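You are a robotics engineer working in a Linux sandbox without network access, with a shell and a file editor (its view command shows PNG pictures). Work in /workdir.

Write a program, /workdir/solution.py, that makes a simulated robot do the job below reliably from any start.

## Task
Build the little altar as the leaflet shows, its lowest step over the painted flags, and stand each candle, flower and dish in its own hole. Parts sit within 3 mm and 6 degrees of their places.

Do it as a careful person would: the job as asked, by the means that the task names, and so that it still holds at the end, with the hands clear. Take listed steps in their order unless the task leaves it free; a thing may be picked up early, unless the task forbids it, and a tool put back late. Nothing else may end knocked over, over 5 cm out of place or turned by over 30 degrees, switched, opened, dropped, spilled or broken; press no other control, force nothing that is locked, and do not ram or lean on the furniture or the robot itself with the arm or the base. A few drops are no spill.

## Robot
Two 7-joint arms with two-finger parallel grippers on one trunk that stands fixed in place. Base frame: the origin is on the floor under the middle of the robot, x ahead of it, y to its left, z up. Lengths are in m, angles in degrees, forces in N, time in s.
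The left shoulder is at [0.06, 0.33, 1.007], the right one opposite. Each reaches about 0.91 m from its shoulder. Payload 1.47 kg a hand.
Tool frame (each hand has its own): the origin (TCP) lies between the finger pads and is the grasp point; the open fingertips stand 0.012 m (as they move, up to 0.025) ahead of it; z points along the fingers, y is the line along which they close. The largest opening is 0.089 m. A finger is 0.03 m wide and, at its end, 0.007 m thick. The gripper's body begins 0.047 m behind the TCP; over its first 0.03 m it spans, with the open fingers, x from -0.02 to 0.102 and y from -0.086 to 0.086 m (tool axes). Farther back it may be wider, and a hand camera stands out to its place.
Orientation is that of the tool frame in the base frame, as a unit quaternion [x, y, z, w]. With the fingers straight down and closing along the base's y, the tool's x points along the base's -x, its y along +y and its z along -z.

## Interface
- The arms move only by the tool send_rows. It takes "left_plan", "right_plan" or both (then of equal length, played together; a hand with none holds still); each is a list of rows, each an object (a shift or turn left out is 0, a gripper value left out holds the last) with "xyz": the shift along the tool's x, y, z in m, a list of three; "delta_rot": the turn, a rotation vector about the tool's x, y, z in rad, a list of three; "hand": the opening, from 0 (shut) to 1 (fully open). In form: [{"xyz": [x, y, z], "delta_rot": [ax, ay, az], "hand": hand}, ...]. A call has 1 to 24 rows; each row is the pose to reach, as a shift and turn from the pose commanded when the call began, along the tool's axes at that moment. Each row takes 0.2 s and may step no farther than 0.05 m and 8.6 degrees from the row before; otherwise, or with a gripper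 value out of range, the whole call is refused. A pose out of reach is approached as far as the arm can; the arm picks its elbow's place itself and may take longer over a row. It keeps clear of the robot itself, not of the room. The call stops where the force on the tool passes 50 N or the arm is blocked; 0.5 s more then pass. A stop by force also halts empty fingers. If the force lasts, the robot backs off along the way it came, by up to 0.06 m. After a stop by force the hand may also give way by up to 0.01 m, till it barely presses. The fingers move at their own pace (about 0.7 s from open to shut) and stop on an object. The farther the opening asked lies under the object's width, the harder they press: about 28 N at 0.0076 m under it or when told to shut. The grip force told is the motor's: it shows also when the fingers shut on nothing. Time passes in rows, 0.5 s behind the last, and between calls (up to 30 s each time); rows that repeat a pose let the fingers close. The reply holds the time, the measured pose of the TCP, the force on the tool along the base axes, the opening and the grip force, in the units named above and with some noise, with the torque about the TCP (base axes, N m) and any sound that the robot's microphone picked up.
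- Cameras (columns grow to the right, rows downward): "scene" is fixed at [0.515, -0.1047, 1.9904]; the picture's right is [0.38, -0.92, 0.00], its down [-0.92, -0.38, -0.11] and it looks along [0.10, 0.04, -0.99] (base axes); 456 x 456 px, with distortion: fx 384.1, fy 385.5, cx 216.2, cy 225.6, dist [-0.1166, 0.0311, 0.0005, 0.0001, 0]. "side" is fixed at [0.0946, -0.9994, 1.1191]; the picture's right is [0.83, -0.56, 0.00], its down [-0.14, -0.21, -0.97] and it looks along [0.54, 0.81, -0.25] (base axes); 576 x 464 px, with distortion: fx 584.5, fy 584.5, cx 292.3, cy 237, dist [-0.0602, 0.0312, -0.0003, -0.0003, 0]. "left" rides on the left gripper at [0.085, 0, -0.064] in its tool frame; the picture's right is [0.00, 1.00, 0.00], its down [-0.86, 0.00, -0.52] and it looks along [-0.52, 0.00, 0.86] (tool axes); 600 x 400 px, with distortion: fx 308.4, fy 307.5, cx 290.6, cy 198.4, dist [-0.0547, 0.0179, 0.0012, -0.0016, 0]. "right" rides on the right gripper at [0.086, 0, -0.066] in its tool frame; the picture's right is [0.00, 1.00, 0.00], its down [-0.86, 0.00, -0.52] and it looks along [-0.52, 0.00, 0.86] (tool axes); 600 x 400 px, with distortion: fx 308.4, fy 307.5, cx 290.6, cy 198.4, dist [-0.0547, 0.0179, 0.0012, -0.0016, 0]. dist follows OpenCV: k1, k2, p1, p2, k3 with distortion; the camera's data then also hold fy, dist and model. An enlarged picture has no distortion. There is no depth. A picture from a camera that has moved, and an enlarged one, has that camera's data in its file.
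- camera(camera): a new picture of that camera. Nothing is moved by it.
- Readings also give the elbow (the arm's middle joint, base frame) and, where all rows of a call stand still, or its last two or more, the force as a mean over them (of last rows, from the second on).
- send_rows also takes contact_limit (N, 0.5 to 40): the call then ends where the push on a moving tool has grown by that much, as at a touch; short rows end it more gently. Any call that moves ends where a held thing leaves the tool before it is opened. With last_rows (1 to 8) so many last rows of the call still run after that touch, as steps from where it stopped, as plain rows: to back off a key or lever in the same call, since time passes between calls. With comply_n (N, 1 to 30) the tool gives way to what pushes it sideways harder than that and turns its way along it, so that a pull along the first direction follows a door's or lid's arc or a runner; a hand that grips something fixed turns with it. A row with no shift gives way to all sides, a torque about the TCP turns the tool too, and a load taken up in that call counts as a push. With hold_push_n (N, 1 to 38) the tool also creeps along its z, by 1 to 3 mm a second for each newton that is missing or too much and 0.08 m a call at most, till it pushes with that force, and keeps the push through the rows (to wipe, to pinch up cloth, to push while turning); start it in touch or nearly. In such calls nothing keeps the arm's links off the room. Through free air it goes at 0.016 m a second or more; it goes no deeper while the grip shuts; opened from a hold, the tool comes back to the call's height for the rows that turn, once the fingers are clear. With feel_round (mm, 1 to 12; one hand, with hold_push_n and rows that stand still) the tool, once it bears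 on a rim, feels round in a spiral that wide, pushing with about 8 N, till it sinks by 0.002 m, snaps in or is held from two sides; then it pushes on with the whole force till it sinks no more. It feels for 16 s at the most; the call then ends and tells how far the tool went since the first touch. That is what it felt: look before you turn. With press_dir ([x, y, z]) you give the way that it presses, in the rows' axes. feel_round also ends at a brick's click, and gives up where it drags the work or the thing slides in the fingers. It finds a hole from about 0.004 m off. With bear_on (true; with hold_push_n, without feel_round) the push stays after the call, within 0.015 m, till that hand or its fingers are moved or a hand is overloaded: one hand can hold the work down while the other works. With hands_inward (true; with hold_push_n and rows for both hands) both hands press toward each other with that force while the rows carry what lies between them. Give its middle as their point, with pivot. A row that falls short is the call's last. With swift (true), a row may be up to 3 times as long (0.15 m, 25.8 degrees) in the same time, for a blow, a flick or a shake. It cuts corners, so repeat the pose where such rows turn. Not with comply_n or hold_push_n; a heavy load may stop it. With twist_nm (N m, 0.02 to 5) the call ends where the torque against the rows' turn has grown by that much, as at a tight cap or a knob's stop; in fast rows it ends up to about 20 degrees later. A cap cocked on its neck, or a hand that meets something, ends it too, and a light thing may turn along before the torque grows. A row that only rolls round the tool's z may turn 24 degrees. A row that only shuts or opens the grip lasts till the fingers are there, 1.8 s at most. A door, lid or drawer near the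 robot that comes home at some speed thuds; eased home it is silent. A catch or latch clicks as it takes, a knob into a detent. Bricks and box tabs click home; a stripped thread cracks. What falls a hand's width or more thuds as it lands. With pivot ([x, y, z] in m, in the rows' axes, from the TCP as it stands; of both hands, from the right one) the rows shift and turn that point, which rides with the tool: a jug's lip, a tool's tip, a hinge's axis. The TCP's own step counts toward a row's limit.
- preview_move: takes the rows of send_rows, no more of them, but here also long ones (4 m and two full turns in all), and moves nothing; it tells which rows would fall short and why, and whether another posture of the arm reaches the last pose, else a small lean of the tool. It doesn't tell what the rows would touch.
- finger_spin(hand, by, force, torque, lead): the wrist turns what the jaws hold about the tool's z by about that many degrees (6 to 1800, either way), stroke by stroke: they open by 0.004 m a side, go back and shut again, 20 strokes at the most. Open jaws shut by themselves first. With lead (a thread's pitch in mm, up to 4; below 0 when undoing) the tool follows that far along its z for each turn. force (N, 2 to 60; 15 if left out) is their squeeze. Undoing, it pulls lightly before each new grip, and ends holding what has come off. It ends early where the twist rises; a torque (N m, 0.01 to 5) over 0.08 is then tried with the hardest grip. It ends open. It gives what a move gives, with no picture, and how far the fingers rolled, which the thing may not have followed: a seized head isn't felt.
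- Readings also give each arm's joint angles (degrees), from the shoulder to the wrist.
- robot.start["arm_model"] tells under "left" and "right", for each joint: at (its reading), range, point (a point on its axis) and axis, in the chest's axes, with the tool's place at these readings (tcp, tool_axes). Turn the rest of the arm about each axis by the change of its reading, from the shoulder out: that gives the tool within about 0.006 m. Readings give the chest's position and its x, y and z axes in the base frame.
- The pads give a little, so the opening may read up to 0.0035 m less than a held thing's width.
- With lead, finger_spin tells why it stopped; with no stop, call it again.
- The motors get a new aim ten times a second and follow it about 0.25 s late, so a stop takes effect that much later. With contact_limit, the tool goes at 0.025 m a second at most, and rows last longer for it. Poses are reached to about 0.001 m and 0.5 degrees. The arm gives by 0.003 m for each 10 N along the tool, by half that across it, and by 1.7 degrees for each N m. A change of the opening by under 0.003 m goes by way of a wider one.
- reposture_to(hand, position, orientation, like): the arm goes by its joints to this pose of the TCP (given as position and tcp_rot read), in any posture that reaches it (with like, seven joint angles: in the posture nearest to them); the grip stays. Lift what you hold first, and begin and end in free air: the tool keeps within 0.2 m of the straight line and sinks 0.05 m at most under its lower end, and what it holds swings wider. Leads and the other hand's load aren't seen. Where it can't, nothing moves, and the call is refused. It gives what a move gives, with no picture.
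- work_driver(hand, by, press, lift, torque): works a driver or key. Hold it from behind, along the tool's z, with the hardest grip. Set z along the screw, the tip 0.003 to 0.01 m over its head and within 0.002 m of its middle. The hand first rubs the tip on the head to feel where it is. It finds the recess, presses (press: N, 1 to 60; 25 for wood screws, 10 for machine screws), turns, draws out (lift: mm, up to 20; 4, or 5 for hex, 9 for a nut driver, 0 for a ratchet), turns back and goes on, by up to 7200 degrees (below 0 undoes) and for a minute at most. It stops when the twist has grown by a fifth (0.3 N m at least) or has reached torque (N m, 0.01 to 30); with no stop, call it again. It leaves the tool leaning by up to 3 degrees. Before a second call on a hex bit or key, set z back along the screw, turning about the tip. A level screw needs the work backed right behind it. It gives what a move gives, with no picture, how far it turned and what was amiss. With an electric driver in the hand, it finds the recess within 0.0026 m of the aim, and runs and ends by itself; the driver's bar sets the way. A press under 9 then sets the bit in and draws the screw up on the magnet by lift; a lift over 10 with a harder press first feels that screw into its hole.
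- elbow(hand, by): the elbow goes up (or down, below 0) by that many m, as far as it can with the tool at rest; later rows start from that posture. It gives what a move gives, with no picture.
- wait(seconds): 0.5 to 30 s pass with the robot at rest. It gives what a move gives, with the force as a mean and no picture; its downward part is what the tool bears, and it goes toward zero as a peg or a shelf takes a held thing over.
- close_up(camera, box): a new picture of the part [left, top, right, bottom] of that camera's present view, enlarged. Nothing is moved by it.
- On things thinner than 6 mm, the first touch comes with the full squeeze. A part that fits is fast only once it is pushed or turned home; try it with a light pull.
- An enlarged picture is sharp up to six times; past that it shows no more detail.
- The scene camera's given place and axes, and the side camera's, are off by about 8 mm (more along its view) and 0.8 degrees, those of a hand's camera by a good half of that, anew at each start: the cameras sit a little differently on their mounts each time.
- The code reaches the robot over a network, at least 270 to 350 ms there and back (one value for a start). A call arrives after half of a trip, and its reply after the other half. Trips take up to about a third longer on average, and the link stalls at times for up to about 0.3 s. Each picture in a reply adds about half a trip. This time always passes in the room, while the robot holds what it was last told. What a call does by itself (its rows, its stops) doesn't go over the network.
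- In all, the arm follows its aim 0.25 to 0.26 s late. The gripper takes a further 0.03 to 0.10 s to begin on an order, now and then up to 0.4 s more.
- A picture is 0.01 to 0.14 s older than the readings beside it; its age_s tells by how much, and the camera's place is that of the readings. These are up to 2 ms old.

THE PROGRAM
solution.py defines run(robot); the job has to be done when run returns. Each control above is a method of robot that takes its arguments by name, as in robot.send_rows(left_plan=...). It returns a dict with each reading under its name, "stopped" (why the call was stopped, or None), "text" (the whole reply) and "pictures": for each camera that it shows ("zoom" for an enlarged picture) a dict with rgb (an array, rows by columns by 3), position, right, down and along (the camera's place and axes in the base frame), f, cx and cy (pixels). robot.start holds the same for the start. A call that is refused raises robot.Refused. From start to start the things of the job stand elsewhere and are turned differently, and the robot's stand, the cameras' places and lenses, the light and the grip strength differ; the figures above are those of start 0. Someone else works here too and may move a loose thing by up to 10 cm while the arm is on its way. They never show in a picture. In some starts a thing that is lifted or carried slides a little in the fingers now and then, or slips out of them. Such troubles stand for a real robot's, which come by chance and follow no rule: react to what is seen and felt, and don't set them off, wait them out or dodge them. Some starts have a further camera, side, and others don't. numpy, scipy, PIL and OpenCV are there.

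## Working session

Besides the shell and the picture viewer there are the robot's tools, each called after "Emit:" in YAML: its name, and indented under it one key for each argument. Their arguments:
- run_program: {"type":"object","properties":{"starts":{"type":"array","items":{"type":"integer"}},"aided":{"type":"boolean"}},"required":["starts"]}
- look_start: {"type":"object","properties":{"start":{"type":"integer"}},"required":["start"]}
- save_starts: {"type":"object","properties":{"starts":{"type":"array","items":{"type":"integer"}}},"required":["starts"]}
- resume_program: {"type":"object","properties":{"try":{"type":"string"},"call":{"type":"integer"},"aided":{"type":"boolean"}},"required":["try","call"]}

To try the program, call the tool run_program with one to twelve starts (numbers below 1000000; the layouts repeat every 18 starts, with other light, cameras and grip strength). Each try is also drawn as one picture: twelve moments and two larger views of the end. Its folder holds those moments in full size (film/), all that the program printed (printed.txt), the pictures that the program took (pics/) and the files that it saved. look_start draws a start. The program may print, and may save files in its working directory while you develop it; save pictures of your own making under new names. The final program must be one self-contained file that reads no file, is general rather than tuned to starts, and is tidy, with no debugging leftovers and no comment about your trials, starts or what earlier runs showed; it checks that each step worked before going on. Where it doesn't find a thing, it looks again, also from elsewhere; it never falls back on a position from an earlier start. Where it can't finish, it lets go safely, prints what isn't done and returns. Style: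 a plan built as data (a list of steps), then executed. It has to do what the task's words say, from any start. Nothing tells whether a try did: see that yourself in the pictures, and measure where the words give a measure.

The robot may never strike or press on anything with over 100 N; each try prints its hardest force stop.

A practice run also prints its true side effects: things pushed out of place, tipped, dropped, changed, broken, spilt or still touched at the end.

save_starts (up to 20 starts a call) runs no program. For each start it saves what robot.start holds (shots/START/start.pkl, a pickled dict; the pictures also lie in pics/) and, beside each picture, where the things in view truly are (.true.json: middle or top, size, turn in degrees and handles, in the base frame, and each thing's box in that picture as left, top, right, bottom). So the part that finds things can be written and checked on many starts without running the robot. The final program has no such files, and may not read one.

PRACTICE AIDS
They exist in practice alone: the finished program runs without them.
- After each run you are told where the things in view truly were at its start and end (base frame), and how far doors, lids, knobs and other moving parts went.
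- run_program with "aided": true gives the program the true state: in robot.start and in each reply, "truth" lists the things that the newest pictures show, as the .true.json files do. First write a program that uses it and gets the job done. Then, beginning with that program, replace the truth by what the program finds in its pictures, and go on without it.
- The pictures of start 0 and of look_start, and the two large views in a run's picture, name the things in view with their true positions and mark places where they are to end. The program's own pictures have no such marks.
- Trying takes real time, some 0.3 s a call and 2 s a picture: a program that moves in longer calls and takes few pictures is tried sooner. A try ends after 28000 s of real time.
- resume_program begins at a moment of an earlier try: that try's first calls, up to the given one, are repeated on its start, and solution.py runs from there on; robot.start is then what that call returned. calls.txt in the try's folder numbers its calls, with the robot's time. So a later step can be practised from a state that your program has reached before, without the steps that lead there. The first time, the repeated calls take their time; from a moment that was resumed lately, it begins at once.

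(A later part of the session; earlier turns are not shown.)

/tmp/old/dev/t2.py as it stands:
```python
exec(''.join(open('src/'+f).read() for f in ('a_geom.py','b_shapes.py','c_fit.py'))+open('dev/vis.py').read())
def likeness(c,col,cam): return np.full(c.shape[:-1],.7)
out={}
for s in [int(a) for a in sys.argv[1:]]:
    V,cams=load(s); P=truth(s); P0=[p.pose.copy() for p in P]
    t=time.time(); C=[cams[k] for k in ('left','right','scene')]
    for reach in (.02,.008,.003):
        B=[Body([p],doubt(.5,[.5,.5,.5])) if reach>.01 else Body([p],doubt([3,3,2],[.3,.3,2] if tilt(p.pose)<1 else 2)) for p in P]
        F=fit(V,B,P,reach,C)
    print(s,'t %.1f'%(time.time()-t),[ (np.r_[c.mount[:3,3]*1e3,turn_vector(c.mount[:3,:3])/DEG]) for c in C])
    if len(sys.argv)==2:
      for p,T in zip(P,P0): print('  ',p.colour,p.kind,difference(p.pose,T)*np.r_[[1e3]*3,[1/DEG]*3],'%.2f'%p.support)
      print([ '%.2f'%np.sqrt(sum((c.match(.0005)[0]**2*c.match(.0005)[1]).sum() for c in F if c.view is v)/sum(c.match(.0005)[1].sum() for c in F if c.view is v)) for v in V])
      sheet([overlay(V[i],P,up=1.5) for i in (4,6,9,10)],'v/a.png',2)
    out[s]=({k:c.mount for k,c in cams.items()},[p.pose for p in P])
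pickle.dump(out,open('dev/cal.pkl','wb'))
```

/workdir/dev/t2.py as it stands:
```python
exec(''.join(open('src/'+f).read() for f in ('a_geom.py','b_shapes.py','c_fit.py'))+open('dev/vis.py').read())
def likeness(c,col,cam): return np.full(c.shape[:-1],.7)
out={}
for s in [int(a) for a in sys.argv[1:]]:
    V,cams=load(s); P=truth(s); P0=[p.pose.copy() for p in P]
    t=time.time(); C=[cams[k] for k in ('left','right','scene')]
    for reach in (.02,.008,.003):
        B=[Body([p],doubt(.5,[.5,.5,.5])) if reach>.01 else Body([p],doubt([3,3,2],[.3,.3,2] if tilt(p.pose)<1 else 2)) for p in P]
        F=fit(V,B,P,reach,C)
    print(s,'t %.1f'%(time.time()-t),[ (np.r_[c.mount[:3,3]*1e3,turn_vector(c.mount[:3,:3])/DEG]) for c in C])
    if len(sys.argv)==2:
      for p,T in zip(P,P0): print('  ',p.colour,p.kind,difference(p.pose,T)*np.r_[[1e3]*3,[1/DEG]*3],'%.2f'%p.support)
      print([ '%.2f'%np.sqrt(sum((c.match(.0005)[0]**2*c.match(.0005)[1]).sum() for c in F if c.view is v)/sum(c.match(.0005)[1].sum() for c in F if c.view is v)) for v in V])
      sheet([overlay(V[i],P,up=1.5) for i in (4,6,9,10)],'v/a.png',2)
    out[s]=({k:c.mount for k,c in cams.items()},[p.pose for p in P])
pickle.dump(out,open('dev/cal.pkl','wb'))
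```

```bash
cd /workdir && ls && ls runs | tail -30 && wc -l src/*.py && cat build.sh && cat /tmp/t2.py && cat dev/env.py dev/drop2.py
```

```text
__pycache__
build.sh
dev
final_020.py
final_024.py
montage.py
pics
runs
shots
solution.py
src
src_011
src_012
src_013
src_014
src_016
src_020
src_023
src_024
start0
v
023_start155
023_start156
023_start157
023_start70005
023_start70006
023_start70008
024_start158
024_start159
024_start160
024_start161
024_start162
024_start163
024_start164
024_start165
024_start166
024_start167
024_start168
024_start169
025_start231
025_start232
025_start233
025_start234
025_start235
025_start236
025_start237
025_start238
025_start239
025_start240
025_start241
025_start242
    76 src/a_geom.py
   180 src/b_shapes.py
   264 src/c_fit.py
   209 src/d_find.py
   165 src/e_arms.py
   294 src/f_plan.py
   202 src/g_world.py
   262 src/h_sight.py
   383 src/i_job.py
  2035 total
#!/bin/bash
# ./build.sh dev|final
cd /workdir
if [ "$1" = final ]; then cat src/[a-z]_*.py | grep -v '# DEV$' > solution.py
else cat src/[a-z]_*.py dev/hooks.py > solution.py; fi
python3 -m py_compile solution.py && wc -l solution.py
exec(open('/tmp/t.py').read().split("if __name__")[0])
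import sys
def base_state(drawn):
    B=world('runs/016_start132',46); sides=sorted([p for p in B.parts if p.kind=='side'],key=lambda p:-p.pose[1,3]); B.table.add_rack(sides)
    if drawn:
        sides[1].pose=B.seat(SLOTS[0]); B.mounted[SLOTS[0]]=sides[1]
        B.parts=[p for p in B.parts+B.lost if p.kind not in DISHES]; B.lost=[]
        B.altar_body([B.base]).move(difference(B.base_goal,B.base.pose))
    return B,sides[0]
def lay(part,face,mid,h):
    R=about('z',h)@about('x',face); part.pose=pose(R,np.array(mid)-R@SHAPES['side'].middle); part.sunk=False; part.strayed=True
class Yes(Exception): pass
def outcome(B,part,slot,swept=None):
    ob=B.obstacles(part)
    if swept is None and plan_transfer(part,B.seat(slot),ob): return 'direct'
    def pick(part,target):
        p=plan_transfer(part,target(),ob); raise Yes('park %s %d c%.0f'%(p.hand,round(p.grasp.width/MM),p.cost))
    def slide(part):
        p=plan_slide(part,B.table,ob)
        if not p: raise Yes('STUCK')
        part.pose=shifted(part.pose,p[2]); raise Yes('slide %s %s'%(p[2][:2],describe(p[0],p[1])))
    B.pick_up=pick; B.slide=slide
    try: B.park(part,swept,None if swept is not None else B.seat(slot))
    except Yes as e: return str(e)
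if __name__=='__main__':
    rng=np.random.default_rng(int(sys.argv[1])); B,part=base_state(True); n=0
    tree=B.obstacles(part).tree
    while n<int(sys.argv[2]):
        face,mid,h=rng.choice([90,-90]),[rng.uniform(.72,.92),rng.uniform(-.45,.1),B.table.height+.004],rng.uniform(-180,180)
        lay(part,face,mid,h)
        if tree.query(part.skin)[0].min()<.004 or B.base.shape.distance(apply(inverse(B.base.pose),part.skin)).min()<0: continue
        n+=1; t=time.time(); out=[outcome(B,part,SLOTS[1])]
        while out[-1].startswith('slide') and len(out)<3: out.append(outcome(B,part,SLOTS[1]))
        print(face,np.round(mid[:2],3),round(h),out,'%.0fs'%(time.time()-t),flush=True)
import glob
exec(open('dev/replay.py').read().split("def replay(")[0])
exec(compile(''.join(open(f).read() for f in sorted(glob.glob('src/[a-z]_*.py')))+open('dev/hooks.py').read(),'all','exec')); exec(open('dev/vis.py').read()); DEV['echo']=True
def kept(d):
    out=[]
    for tag,call,vs,ps in pickle.load(open(d+'/kept.pkl','rb')):
        out.append((tag,call,[View(v['pic'],Camera(mount=v['mount'],table_colour=v['colour']),[(gripper_solid(w),T) for w,(_,T) in zip(v['w'],v['grippers'])]) for v in vs],[Part(*p) for p in ps]))
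    return out
def world(d,call):
    s=pickle.load(open(f'{d}/state_{call}.pkl','rb'))
    B=Builder(Replay(d)); B.table=Table.__new__(Table); B.table.__dict__.update(s['table'])
    B.parts=[Part(*p) for p in s['parts']]; B.lost=[Part(*p) for p in s['lost']]; B.base=B.parts[s['base']]
    B.mounted={Slot(*k):B.parts[i] for k,i in s['mounted']}; B.arms.aims=s['aims']; return B

# ---- DEV: let one side go early in its carry
del PLAN[4:-1]
_travel = World.travel
def _dropping(self, hand, goal, opening=None):
    if 'drop' not in DEV:
        rng = np.random.default_rng(int(np.asarray(self.arms.robot.start['pictures']['scene']['rgb'], np.int64).sum()))
        DEV['drop'] = [int(rng.random() < 0.55), rng.random(), rng.uniform(-0.012, 0.012, 3) * [1, 1, 0]]
    if self.busy(hand) and self.held.part.kind == 'side' and DEV['drop'][0] == len(self.mounted):
        DEV['drop'][0] = None
        way = self.way(hand, goal, self.arms.opening(hand))[0]
        poses = [within_reach(hand, T) for A, B in zip([self.arms.aims[hand]] + way, way) for T in between(hand, A, B, 0.03, 7)]
        n = int(DEV['drop'][1] * min(len(poses) - 1, 17)); rows = []; poses = [shifted(T, DEV['drop'][2] * min(1, (k + 1) / 2)) for k, T in enumerate(poses)]
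        for k, T in enumerate(poses[:n + 2]):
            step = inverse(self.arms.aims[hand]) @ T
            rows.append({"xyz": step[:3, 3].tolist(), "delta_rot": turn_vector(step[:3, :3]).tolist(), "hand": 0.14 if k >= n else 0})
        self.arms.call('send_rows', **{hand + '_plan': rows}); self.arms.aims[hand] = self.arms.tool(hand)
        note('DROP', len(self.mounted), n, len(poses), self.arms.tool(hand)[:3, 3])
        self.arms.grip(hand, 0); self.follow()
    return _travel(self, hand, goal, opening)
World.travel = _dropping
```

```bash
cd /workdir && cat src/f_plan.py src/g_world.py
```

```text
# ---------------------------------------------------------------- the table, free room and grasps

class Table:
    """A map of the table top: where it is, and where a tray, rack or rail stands on it."""

    CELL = 4 * MM
    CORNER = np.array([0.4, -0.8])

    def __init__(self, height, views, parts):
        self.height = height
        self.cells = np.stack(np.mgrid[:170, :400], -1) * self.CELL + self.CORNER
        level, high = (self.colours(views, parts, height + up) for up in (0, 12 * MM))
        wooden = (np.abs(level[..., 0] - level[..., 1]) < 0.11) & (np.abs(level[..., 2] - level[..., 1]) < 0.11)
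        covered = np.isnan(level[..., 0]) & self.near([p.skin for p in parts], 25 * MM)
        ground = cv2.morphologyEx((wooden | covered).astype(np.uint8), cv2.MORPH_CLOSE, np.ones((5, 5)))
        self.ground = cv2.morphologyEx(ground, cv2.MORPH_OPEN, np.ones((15, 15))) > 0
        light = np.nan_to_num(high.mean(2))
        usual = cv2.medianBlur((np.clip(light, -1, 1) * 100 + 100).astype(np.uint8), 11) / 100 - 1
        raised = ((light > 0.3) | ((light > usual + 0.2) & (light > -0.05))) & self.ground
        _, labels, sizes, _ = cv2.connectedComponentsWithStats(raised.astype(np.uint8))
        self.raised = raised & (sizes[labels, cv2.CC_STAT_AREA] >= 5)
        self.fixtures = np.vstack([self.layer(height + up)[self.raised] for up in (5 * MM, 12 * MM)])

    def layer(self, z):
        return np.dstack([self.cells, np.full(self.cells.shape[:2], z)])

    def add_rack(self, sides):
        """Marks the rack in which these sides stand, since it has much the table's colour."""
        rack = Solid([np.vstack([apply(side.pose, box((-80, 80), (-17, 17), (-20, 0)) * MM) for side in sides]) / MM])
        inside = rack.distance(self.layer(rack.middle[2]).reshape(-1, 3)).reshape(self.raised.shape) < 2 * MM
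        self.raised |= inside
        self.fixtures = np.vstack([self.fixtures] + [self.layer(self.height + up * MM)[inside] for up in (6, 13, 20)])

    def colours(self, views, parts, z):
        """Each cell's log colour, relative to the table's, as most views show it at that height."""
        layers = []
        for view in views:
            pixels = view.project(self.layer(z))[0]
            bare = cv2.erode(unclaimed(view, parts).astype(np.float32), np.ones((5, 5)))
            logs = np.log(sample(view.rgb, pixels) / view.camera.table_colour + 0.03) - 0.03
            layers.append(np.where((view.contains(pixels) & (sample(bare, pixels) > 0.99))[..., None], logs, np.nan))
        layers = np.sort(layers, axis=0)
        middle = np.maximum((~np.isnan(layers)).sum(0) - 1, 0) // 2
        return np.take_along_axis(layers, middle[None], 0)[0]

    def index(self, points):
        cell = ((points[..., :2] - self.CORNER) / self.CELL).round().astype(int)
        return tuple(np.clip(cell[..., k], 0, self.cells.shape[k] - 1) for k in (0, 1))

    def near(self, clouds, within):
        mask = np.zeros(self.cells.shape[:2], bool)
        for cloud in clouds:
            mask[self.index(cloud)] = True
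        return self.distance(mask) <= within

    def distance(self, mask):
        """How far each cell is from the mask's cells."""
        return cv2.distanceTransform((~mask).astype(np.uint8), cv2.DIST_L2, 5) * self.CELL

    def near_edge(self, y):
        """The x at which the table begins, along most of a stretch round that y."""
        stretch = np.abs(self.cells[0, :, 1] - y) < 0.2
        return np.median(self.cells[self.ground[:, stretch].argmax(0), 0, 0])

    def takes_up(self, cloud):
        """Whether a fixture stands where these points would be."""
        return (self.near([self.cells[self.raised]], self.CELL)[self.index(cloud)]
                & (cloud[:, 2] < self.height + 9 * MM)).mean() > 0.25

    def room(self, parts):
        """How far each cell is from the fixtures and from these parts."""
        return self.distance(self.raised | self.near([p.skin for p in parts], 0))


class Obstacles:
    """What a hand and its load must keep clear of."""

    def __init__(self, table, parts):
        self.height, clouds = table.height, [table.fixtures] + [p.skin for p in parts]
        self.points = np.vstack(clouds)
        self.owner = np.repeat(np.arange(len(clouds)), [len(c) for c in clouds])
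        self.count, self.tree = len(clouds), cKDTree(self.points)

    def gaps(self, T, opening, lifts=(0.0,)):
        """How near the gripper comes to the table top and to each thing, at a pose raised by these lifts."""
        boxes = gripper_boxes(opening)
        ends = boxes[:, :, None] * T[2, :3, None].T
        gaps = np.full(self.count + 1, 0.03)
        gaps[0] = T[2, 3] + min(lifts) + ends.min(1).sum(-1).min() - self.height
        local = apply(inverse(T), self.points)
        for lift in lifts:
            points = local - lift * T[2, :3]
            close = np.flatnonzero((points[:, 2] < 0.056) & (np.abs(points[:, 1]) < 0.12)
                                   & (np.abs(points[:, 0] - 0.028) < 0.105))
            points = points[close]
            apart = np.maximum(boxes[:, :1] - points, points - boxes[:, 1:]).max(2).min(0, initial=1)
            np.minimum.at(gaps, self.owner[close] + 1, apart)
        return gaps

    def load_gap(self, points):
        """How near a load comes to anything, even if it slides down in the fingers."""
        points = np.vstack([points, points - 0.018 * UP])
        return min(self.tree.query(points, distance_upper_bound=0.02)[0].min(), points[:, 2].min() - self.height)

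    def lift(self, T, opening, load=None):
        """How far a pose must be raised for the gripper and its load (points in the tool frame) to be clear."""
        lift = 0.0
        while lift < 0.3 and (self.gaps(T, opening, (lift, lift + 0.03, lift + 0.06)).min() < 14 * MM or (
                load is not None and self.load_gap(apply(T, load) + lift * UP) < 12 * MM)):
            lift += 0.01
        return lift

    def cleared(self, T, opening):
        return shifted(T, self.lift(T, opening) * UP)

    def route(self, hand, start, goal, opening, load=None):
        """A way from start to goal that hops over what stands between, widely since the arm cuts corners."""
        leg = [start] + between(hand, start, goal, 0.02, 8.0)
        heights, lifts = np.array([(T[2, 3], self.lift(T, opening, load)) for T in leg]).T
        lifts = np.maximum(maximum_filter((heights + lifts) * (lifts > 0), 5) - heights, 0)
        hull = ConvexHull(np.r_[np.c_[np.linspace(0, 1, len(leg)), lifts], [(0, -1), (1, -1)]])
        corners = np.sort(hull.vertices[hull.vertices < len(leg)])
        return [shifted(leg[i], lifts[i] * UP) for i in corners] + [goal]


@dataclass(frozen=True)
class Grasp:
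    tool: np.ndarray           # the tool's pose in the part's frame
    width: float
    cost: float

    @property
    def wide(self):
        """The opening with which the fingers come down round the part."""
        return self.width + (10 if self.width > 50 * MM else 14) * MM

    @property
    def loose(self):
        """The opening with which they leave it."""
        return self.width + 8 * MM


def upright_grasps(kind):
    """The ways to take a standing part from above: (yaw, width, lean, the TCP in the part's frame, cost)."""
    def tip(lean):
        return 23 * np.cos(lean * DEG) + 15 * abs(np.sin(lean * DEG))

    for lean in (0, 10, -10, 20, -20, 30, -30, 38) + {"side": (45,)}.get(kind, (15, 25) * ("step" in kind)):
        if kind == "side":
            yield from ((yaw, 8, lean, (8, 0, 62), 0) for yaw in (0, 180))
        elif "step" in kind:
            depths = (8, 0), (4, 1.5), (0, 5), (-2, 8), (-4, 12)
            for y, (under, cost) in itertools.product(range(-54, 55, 18), depths):
                yield 90, 56, lean, (0, y, tip(lean) - under - 1.5), abs(y) / 25 + cost
        elif kind == "arch":
            for y in range(-50, 51, 25):
                yield 90, 8, lean, (0, y, 16 + 56 * np.sqrt(1 - (y / 118) ** 2)), abs(y) / 25
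        elif kind == "cross":
            yield 90, 8, lean, (0, 0, 86), 0
            yield 0, 12, lean, (0, 0, 79 + tip(lean)), 2
        else:
            width, height = {"marigold": (31, 46), "post": (16, 60), "candle": (14, 51)}.get(kind, (44, tip(lean) + 4))
            yield 0, width, lean, (0, 0, height), 0


# Where a fallen part is taken: the tool's yaws, the width, a spot in its middle plane, that spot's height
# as it lies, and how far the hand's way of coming is pitched from the part's top toward its back.
FALLEN_GRIPS = {"side": [((90, -90), 60, (60, 0, 78), 4, pitch) for pitch in (0, 180)]
                + [((90, -90), 56, (-59, 0, 10), 4, pitch) for pitch in (-90, 90)],
                "arch": [((0,), 18, (0, y, 9), 8.5, 0) for y in (-118, 118)],
                "cross": [((0,), 12, (0, 0, 42), 7.5, 0)], "marigold": [((0,), 30, (0, 0, 32), 14, 0)],
                "post": [((0,), 16, (0, 0, 45), 8, 0)], "candle": [((0,), 14, (0, 0, 31), 7.8, 0)]}


def fallen_grasps(kind):
    """The same for a part that lies: aslant, to stand it up, or from straight above, to lay it elsewhere."""
    for yaws, width, spot, height, pitch in FALLEN_GRIPS[kind]:
        frame = pose(about("y", pitch), np.array(spot) * MM)
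        lever = np.linalg.norm(frame[:3, 3] - ANCHORS[kind]) / (25 * MM)
        for yaw, lean, clear in itertools.product(yaws, (-36, -45, -54, -65, -78, -90), (1.8, 3.5)):
            sine, cosine = -np.sin(lean * DEG), np.cos(lean * DEG)
            back = fingertip(width + 3) * sine + 15 * cosine + clear - height
            point = about("z", yaw) @ [back, 0, 11 * cosine]
            yield Grasp(frame @ leaning(yaw, lean, point), width * MM, lever + clear)
            if lean < -60:
                yield Grasp(frame @ leaning(yaw + 180, -lean, point), width * MM, lever + clear + 1)


def leaning(yaw, lean, point):
    return pose(tool_axes(yaw, lean), np.array(point) * MM)


def grasps(part):
    if part.fallen and part.kind in FALLEN_GRIPS:
        found = fallen_grasps(part.kind)
    else:
        found = (Grasp(leaning(yaw, lean, point), width * MM, cost + (lean / 25) ** 2)
                 for yaw, width, lean, point, cost in upright_grasps(part.kind))
    return sorted(found, key=lambda grasp: grasp.cost)


def symmetries(kind):
    yaws = range(0, 360, 15) if kind in ROUND else (0,) if kind == "side" else (0, 180)
    return [pose(about("z", yaw)) for yaw in yaws]


def nearest_alike(kind, target, T):
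    """The pose that fills the same room as target and is turned most like T."""
    yaw = heading(inverse(target) @ T)
    yaw = yaw if kind in ROUND else 0 if kind == "side" else 180 * round(yaw / 180)
    return target @ pose(about("z", yaw))


def holds(hand, kind, T, grasp, opening, obstacles, lift, bound=np.inf):
    """The tool poses that hold a part at pose T with a grasp, as (cost, wrist roll, pose); cheapest first."""
    found = []
    for symmetry in symmetries(kind):
        tool = T @ symmetry @ grasp.tool
        if tool[2, 2] > -0.55 or not (posture := Posture(hand, tool)).strain < bound:
            continue
        cost = max(posture.strain, Posture(hand, shifted(tool, lift * UP)).strain)
        gaps = obstacles.gaps(tool, opening, (0, 0.012, 0.03, 0.05, 0.075, 0.1)) / MM if cost < bound else np.zeros(2)
        cost += (np.maximum(0, 11 - gaps[1:]) ** 2).sum() / 20
        if gaps.min() > 1.0 and cost < bound:
            found.append((cost, posture.joints[6], tool))
            bound = min(bound, cost + 1.5)
    return sorted(found, key=lambda hold: hold[0])


@dataclass
class Transfer:
    """How one hand brings a part from its origin to another place."""
    cost: float
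    hand: str
    part: Part
    origin: np.ndarray
    grasp: Grasp
    pick: np.ndarray
    place: np.ndarray
    in_hand: np.ndarray = None     # the part's pose in the tool frame, once it is held


def plan_transfer(part, target, obstacles):
    """The easiest way to take a part from where it is to target with one grasp, or None."""
    best, bound = None, np.inf
    for grasp, hand in itertools.product(grasps(part), HANDS):
        if grasp.cost > bound:
            break
        picks = holds(hand, part.kind, part.pose, grasp, grasp.wide, obstacles, 0.04, bound - grasp.cost)
        places = picks and holds(hand, part.kind, target, grasp, grasp.loose, obstacles, 0.025,
                                 bound - grasp.cost - picks[0][0])
        for (first, roll, pick), (second, new_roll, place) in itertools.product(picks, places):
            cost = grasp.cost + first + second + abs(new_roll - roll) / 120
            if cost < bound:
                best, bound = Transfer(cost, hand, part, part.pose, grasp, pick, place), cost
    return best


# Where a board that lies flat may be pressed, to slide it.
PRESS_SPOTS = {"side": [(30, 0, 35), (-45, 0, 8), (62, 0, 62)], "purple step": [(0, 34, 4), (0, -34, 4)],
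               "orange step": [(0, 0, 4)], "pink step": [(0, 30, 4), (0, -30, 4)]}


def press_pose(part, shift, obstacles):
    """The hand and the tool's pose with which shut fingers best press on a board and slide it by shift, or None."""
    best, bound = None, 9
    spots = apply(part.pose, np.array(PRESS_SPOTS[part.kind]) * MM) + 4 * MM * UP
    for spot, hand, yaw, lean in itertools.product(spots, HANDS, range(-90, 91, 15), range(10, 55, 7)):
        T = pose(tool_axes(yaw, lean), spot - tool_axes(yaw, lean) @ [-0.015, 0, fingertip(0) * MM])
        cost = max(Posture(hand, shifted(T, step)).strain for step in (0.04 * UP, -5 * MM * UP, shift))
        cost += lean / 20 + np.linalg.norm(spot - spots[0]) / 0.04
        if cost < bound and min(obstacles.gaps(shifted(T, k / 4 * shift), 0).min() for k in range(5)) > 3 * MM:
            best, bound = (hand, T), cost
    return best


def plan_slide(part, table, obstacles, swept):
    """How to slide a board, past nothing higher, off the swept cells or to where it is easiest to take."""
    tops, inland = np.full(table.raised.shape, table.height), table.distance(~table.ground) > 0.04
    np.maximum.at(tops, table.index(obstacles.points), obstacles.points[:, 2])
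    tops, skin, tried, options = maximum_filter(tops, 3), part.skin, grasps(part), []
    for shift in grid(*np.eye(3)[:2], 0.1, 0.025):
        rubbing = [(tops[table.index(skin + share * shift)] > skin[:, 2] + 5 * MM).sum() for share in np.arange(9) / 8]
        if shift.any() and max(rubbing) == rubbing[0] and inland[table.index(part.middle + shift)]:
            ways = sum(bool(holds(hand, part.kind, shifted(part.pose, shift), grasp, grasp.wide, obstacles, 0.04))
                       for grasp, hand in itertools.product(tried[::len(tried) // 70], HANDS))
            cleared = swept is not None and table.distance(swept)[table.index(skin + shift)].min() > 0.02
            options.append((np.sqrt(ways) + 3 * cleared - 6 * np.linalg.norm(shift), shift))
    for _, shift in sorted(options, key=lambda option: -option[0])[:20]:
        if press := press_pose(part, shift, obstacles):
            return *press, shift
    return None


# ---------------------------------------------------------------- the hands among the things

TABLE_HEIGHT = 0.74        # a first guess; the survey measures it
WORKSPACE = np.array([0.73, 0.0, TABLE_HEIGHT])
HOME = {hand: pose(tool_axes(0, 10), (0.42, 0.42 * SIGN[hand], 1.05)) for hand in HANDS}

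# How far a part goes into or onto what carries it, and what that is.
DEPTH = {kind: (8 if "step" in kind else {"side": 18, "bowl": 6, "pot": 6}.get(kind, 12)) * MM for kind in SHAPES}
CARRIER = {"side": "base", "purple step": "side", "orange step": "side", "pink step": "side",
           "cross": "pink step", "marigold": "pink step", "post": "pink step", "arch": "post",
           "candle": "orange step", "bowl": "purple step", "pot": "purple step"}


@dataclass(frozen=True)
class Slot:
    """A place on the altar: mm from the table under the base's middle; the painted flags are toward -x."""
    colour: str
    kind: str
    place: tuple

    def __str__(self):
        return f"{Part(self.colour, self.kind)} at {self.place}"


def patch(point, radius):
    """The corners of a level square round a point."""
    return point + np.c_[rectangle(radius, radius), np.zeros(4)]


class World:
    """Where the parts and the hands are, and moves and pictures that take account of them."""

    def __init__(self, robot):
        self.arms = Arms(robot)
        self.cameras = {"left": Camera(), "right": Camera(), "scene": Camera(2 * Camera().doubt)}
        self.lenses = {name: View(robot.start["pictures"][name], self.cameras[name]) for name in self.cameras}
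        self.eyes = {hand: inverse(self.arms.tool(hand)) @ self.lenses[hand].given for hand in HANDS}
        self.table = self.base = None
        self.parts, self.lost, self.mounted = [], [], {}
        self.held = None       # the transfer of the part that is in a hand
        self.setbacks, self.dice = 0, np.random.default_rng(0)

    @property
    def altar(self):
        return [self.base, *self.mounted.values()]

    @property
    def loose(self):
        return [part for part in self.parts if part not in self.altar]

    def seat(self, slot):
        return self.base.pose @ pose(None, np.array(slot.place) * MM)

    def others(self, *parts):
        return [part for part in self.parts if part not in parts]

    def obstacles(self, *but):
        return Obstacles(self.table, self.others(*but) + self.lost)

    def busy(self, hand):
        return self.held is not None and self.held.hand == hand

    def whim(self):
        """A bit of chance in a choice of viewpoints, so that a step that is tried again sees things anew."""
        return 0.25 * min(self.setbacks, 2) * self.dice.normal()

    def lose(self, part):
        self.parts.remove(part)
        self.lost.append(part)

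    def follow(self):
        """Brings the held part along with its hand, and notices when it has slipped out."""
        held = self.held
        if held:
            held.part.pose = self.arms.tool(held.hand) @ held.in_hand
            if self.arms.opening(held.hand) < held.grasp.width - 5 * MM:
                self.held = None
                self.lose(held.part)
                self.arms.grip(held.hand, held.grasp.wide)
                raise Trouble(f"the {held.part} slipped out of the fingers")

    def lens(self, name):
        """A camera's whole view as it is now, without a picture."""
        lens = self.lenses[name]
        if name in HANDS:
            lens.given = self.arms.tool(name) @ self.eyes[name]
        return lens

    def shoot(self, names, points=None, margin=0.015):
        """Lets the arms come to rest and takes these cameras' pictures, enlarged to hold the points and a margin."""
        self.arms.call("wait", seconds=0.5)
        self.follow()
        blockers = [(gripper_solid(self.arms.opening(hand)), self.arms.tool(hand)) for hand in HANDS]
        views = []
        for name in names:
            lens = self.lens(name)
            low, high = np.zeros(2), lens.size - 1.0
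            if points is not None:
                pixels, depth = lens.project(points)
                spare = (margin * lens.f / depth)[:, None]
                low, high = np.clip((pixels - spare).min(0), low, high), np.clip((pixels + spare).max(0), low, high)
            half = np.clip(((high - low) / lens.size).max(), 1 / 5, 0.99) * lens.size / 2
            middle = np.clip((low + high) / 2, half, lens.size - half)
            reply = self.arms.call("close_up", camera=name, box=np.r_[middle - half, middle + half].tolist())
            views.append(View(reply["pictures"]["zoom"], self.cameras[name], blockers))
        return views

    def vantages(self, hand, point, leans, distances):
        """The tool poses within reach that have a point in the middle of the hand's picture, with their strain."""
        eye, found = self.eyes[hand], []
        for yaw, lean, distance in itertools.product(range(-180, 180, 15), leans, distances):
            axes = tool_axes(yaw, lean)
            T = pose(axes, point - axes @ (eye[:3, 3] + distance * eye[:3, 2]))
            found.append((Posture(hand, T).strain, T))
        return [(strain, T) for strain, T in found if strain < 6]

    def way(self, hand, goal, opening, start=None):
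        """A route for a hand and its load, and how near it comes to the other arm."""
        start = self.arms.aims[hand] if start is None else start
        part = self.held.part if self.busy(hand) else None
        load = part and apply(self.held.in_hand, part.shape.cloud)
        way = self.obstacles(part).route(hand, start, goal, opening, load) if self.table else [start, goal, goal]
        other = arm_balls(OTHER[hand], self.arms.tool(OTHER[hand]))
        poses = [T for A, B in zip([start] + way, way) for T in between(hand, A, B, 0.04, 15)]
        return way, min(arms_apart(arm_balls(hand, T), other) for T in poses)

    def travel(self, hand, goal, opening=None):
        """Goes up, over and down to a pose; the way down ends at a touch."""
        homeward = goal is HOME[hand]
        if self.arms.twisted(hand) and not homeward and not self.busy(hand):
            self.go_home(hand)
        way, apart = self.way(hand, goal, max(self.arms.opening(hand), opening or 0))
        if apart < 10 * MM and not homeward and not self.busy(OTHER[hand]):
            self.go_home(OTHER[hand])
        self.move(hand, way[:1], 0.015)
        self.move(hand, way[1:-1], 0.03 if self.busy(hand) else 0.045, opening=opening)
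        if way[-2][2, 3] > goal[2, 3] + 2 * MM:
            self.move(hand, [goal], 5 * MM, contact_limit=7)

    def move(self, hand, way, shift, degrees=7.0, **options):
        """Moves through some poses; a stop short of the last is a trouble."""
        error = difference(way[0], self.arms.aims[hand])
        if len(way) > 1 or np.linalg.norm(error[:3]) > 1 * MM or np.linalg.norm(error[3:]) > 0.5 * DEG:
            stopped = self.arms.move(hand, way, shift, degrees, **options)
            self.follow()
            if stopped and np.linalg.norm(difference(way[-1], self.arms.tool(hand))[:3]) > 3 * MM:
                raise Trouble(f"the {hand} hand was stopped: {stopped}")

    def go_home(self, hand):
        self.travel(hand, HOME[hand])
        if self.arms.twisted(hand, 12):
            self.arms.reposture(hand, HOME[hand])

    def look_round(self, hand, point, count, radius=None):
        """Pictures of a place from straight above and from as many different sides as the hand can reach."""
        choice = [(strain, T) for strain, T in self.vantages(hand, point, (-5, 10, 31, 42), (0.30, 0.35, 0.40))
                  if T[2, 3] > point[2] + 0.17]
        if self.table:
            obstacles, other = self.obstacles(), arm_balls(OTHER[hand], self.arms.tool(OTHER[hand]))
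            choice = [(strain + 3 * self.whim(), T) for strain, T in choice
                      if min(obstacles.gaps(T, FULL_OPENING).min(), arms_apart(arm_balls(hand, T), other)) > 25 * MM]
        chosen = []
        while choice and len(chosen) < count:
            def merit(strain, T):
                sight = T[:3, :3] @ self.eyes[hand][:3, 2]
                if not chosen:
                    return 5 * T[2, 3] - 10 * sight[2] - 0.3 * strain
                apart = [np.linalg.norm(difference(T, B)[3:]) / 3
                         + np.linalg.norm(sight - B[:3, :3] @ self.eyes[hand][:3, 2]) for B in chosen]
                return min(apart) - 0.1 * strain
            chosen.append(max(choice, key=lambda option: merit(*option))[1])
        views = {}
        for index in np.argsort([Posture(hand, T).joints[6] for T in chosen]):
            self.travel(hand, chosen[index], FULL_OPENING)
            views[index] = self.shoot([hand], None if radius is None else patch(point, radius))[0]
        return [views[index] for index in sorted(views)]

    def watch(self, hand, point, probes):
        """Brings the other hand's camera to where it sees the probes from the side; names the cameras that see them."""
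        watcher, tool = OTHER[hand], self.arms.tool(hand)
        own = unit((point - (tool @ self.eyes[hand])[:3, 3])[:2])
        solids = [(p.shape, p.pose) for p in self.parts] + [(gripper_solid(self.arms.opening(hand)), tool)]
        balls, obstacles, options = arm_balls(hand, tool), self.obstacles(), []
        for strain, T in self.vantages(watcher, point, (-32, -22, -12, 0), (0.25, 0.30, 0.36, 0.43)):
            eye = (T @ self.eyes[watcher])[:3, 3]
            sight, distance = unit(point - eye), np.linalg.norm(point - eye)
            if arms_apart(arm_balls(watcher, T), balls) > 25 * MM and obstacles.gaps(T, FULL_OPENING).min() > 20 * MM:
                rays, length = unit(probes - eye), np.linalg.norm(probes - eye, axis=1)
                hit = np.min([solid.first_hit(apply(inverse(P), eye), rays @ P[:3, :3]) for solid, P in solids], axis=0)
                aside = sight[0] * own[1] - sight[1] * own[0]
                cost = 3 * (hit < length - 12 * MM).mean() - 2 * aside ** 2 + 3 * distance + 0.15 * strain
                options.append((cost + self.whim(), T))
        for _, T in sorted(options, key=lambda option: option[0])[:12]:
            direct = not self.arms.twisted(watcher) and self.way(watcher, T, FULL_OPENING)[1] > 12 * MM
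            if direct or self.way(watcher, T, FULL_OPENING, HOME[watcher])[1] > 12 * MM:
                if not direct:
                    self.go_home(watcher)
                self.travel(watcher, T, FULL_OPENING)
                return hand, watcher
        return (hand,)
```

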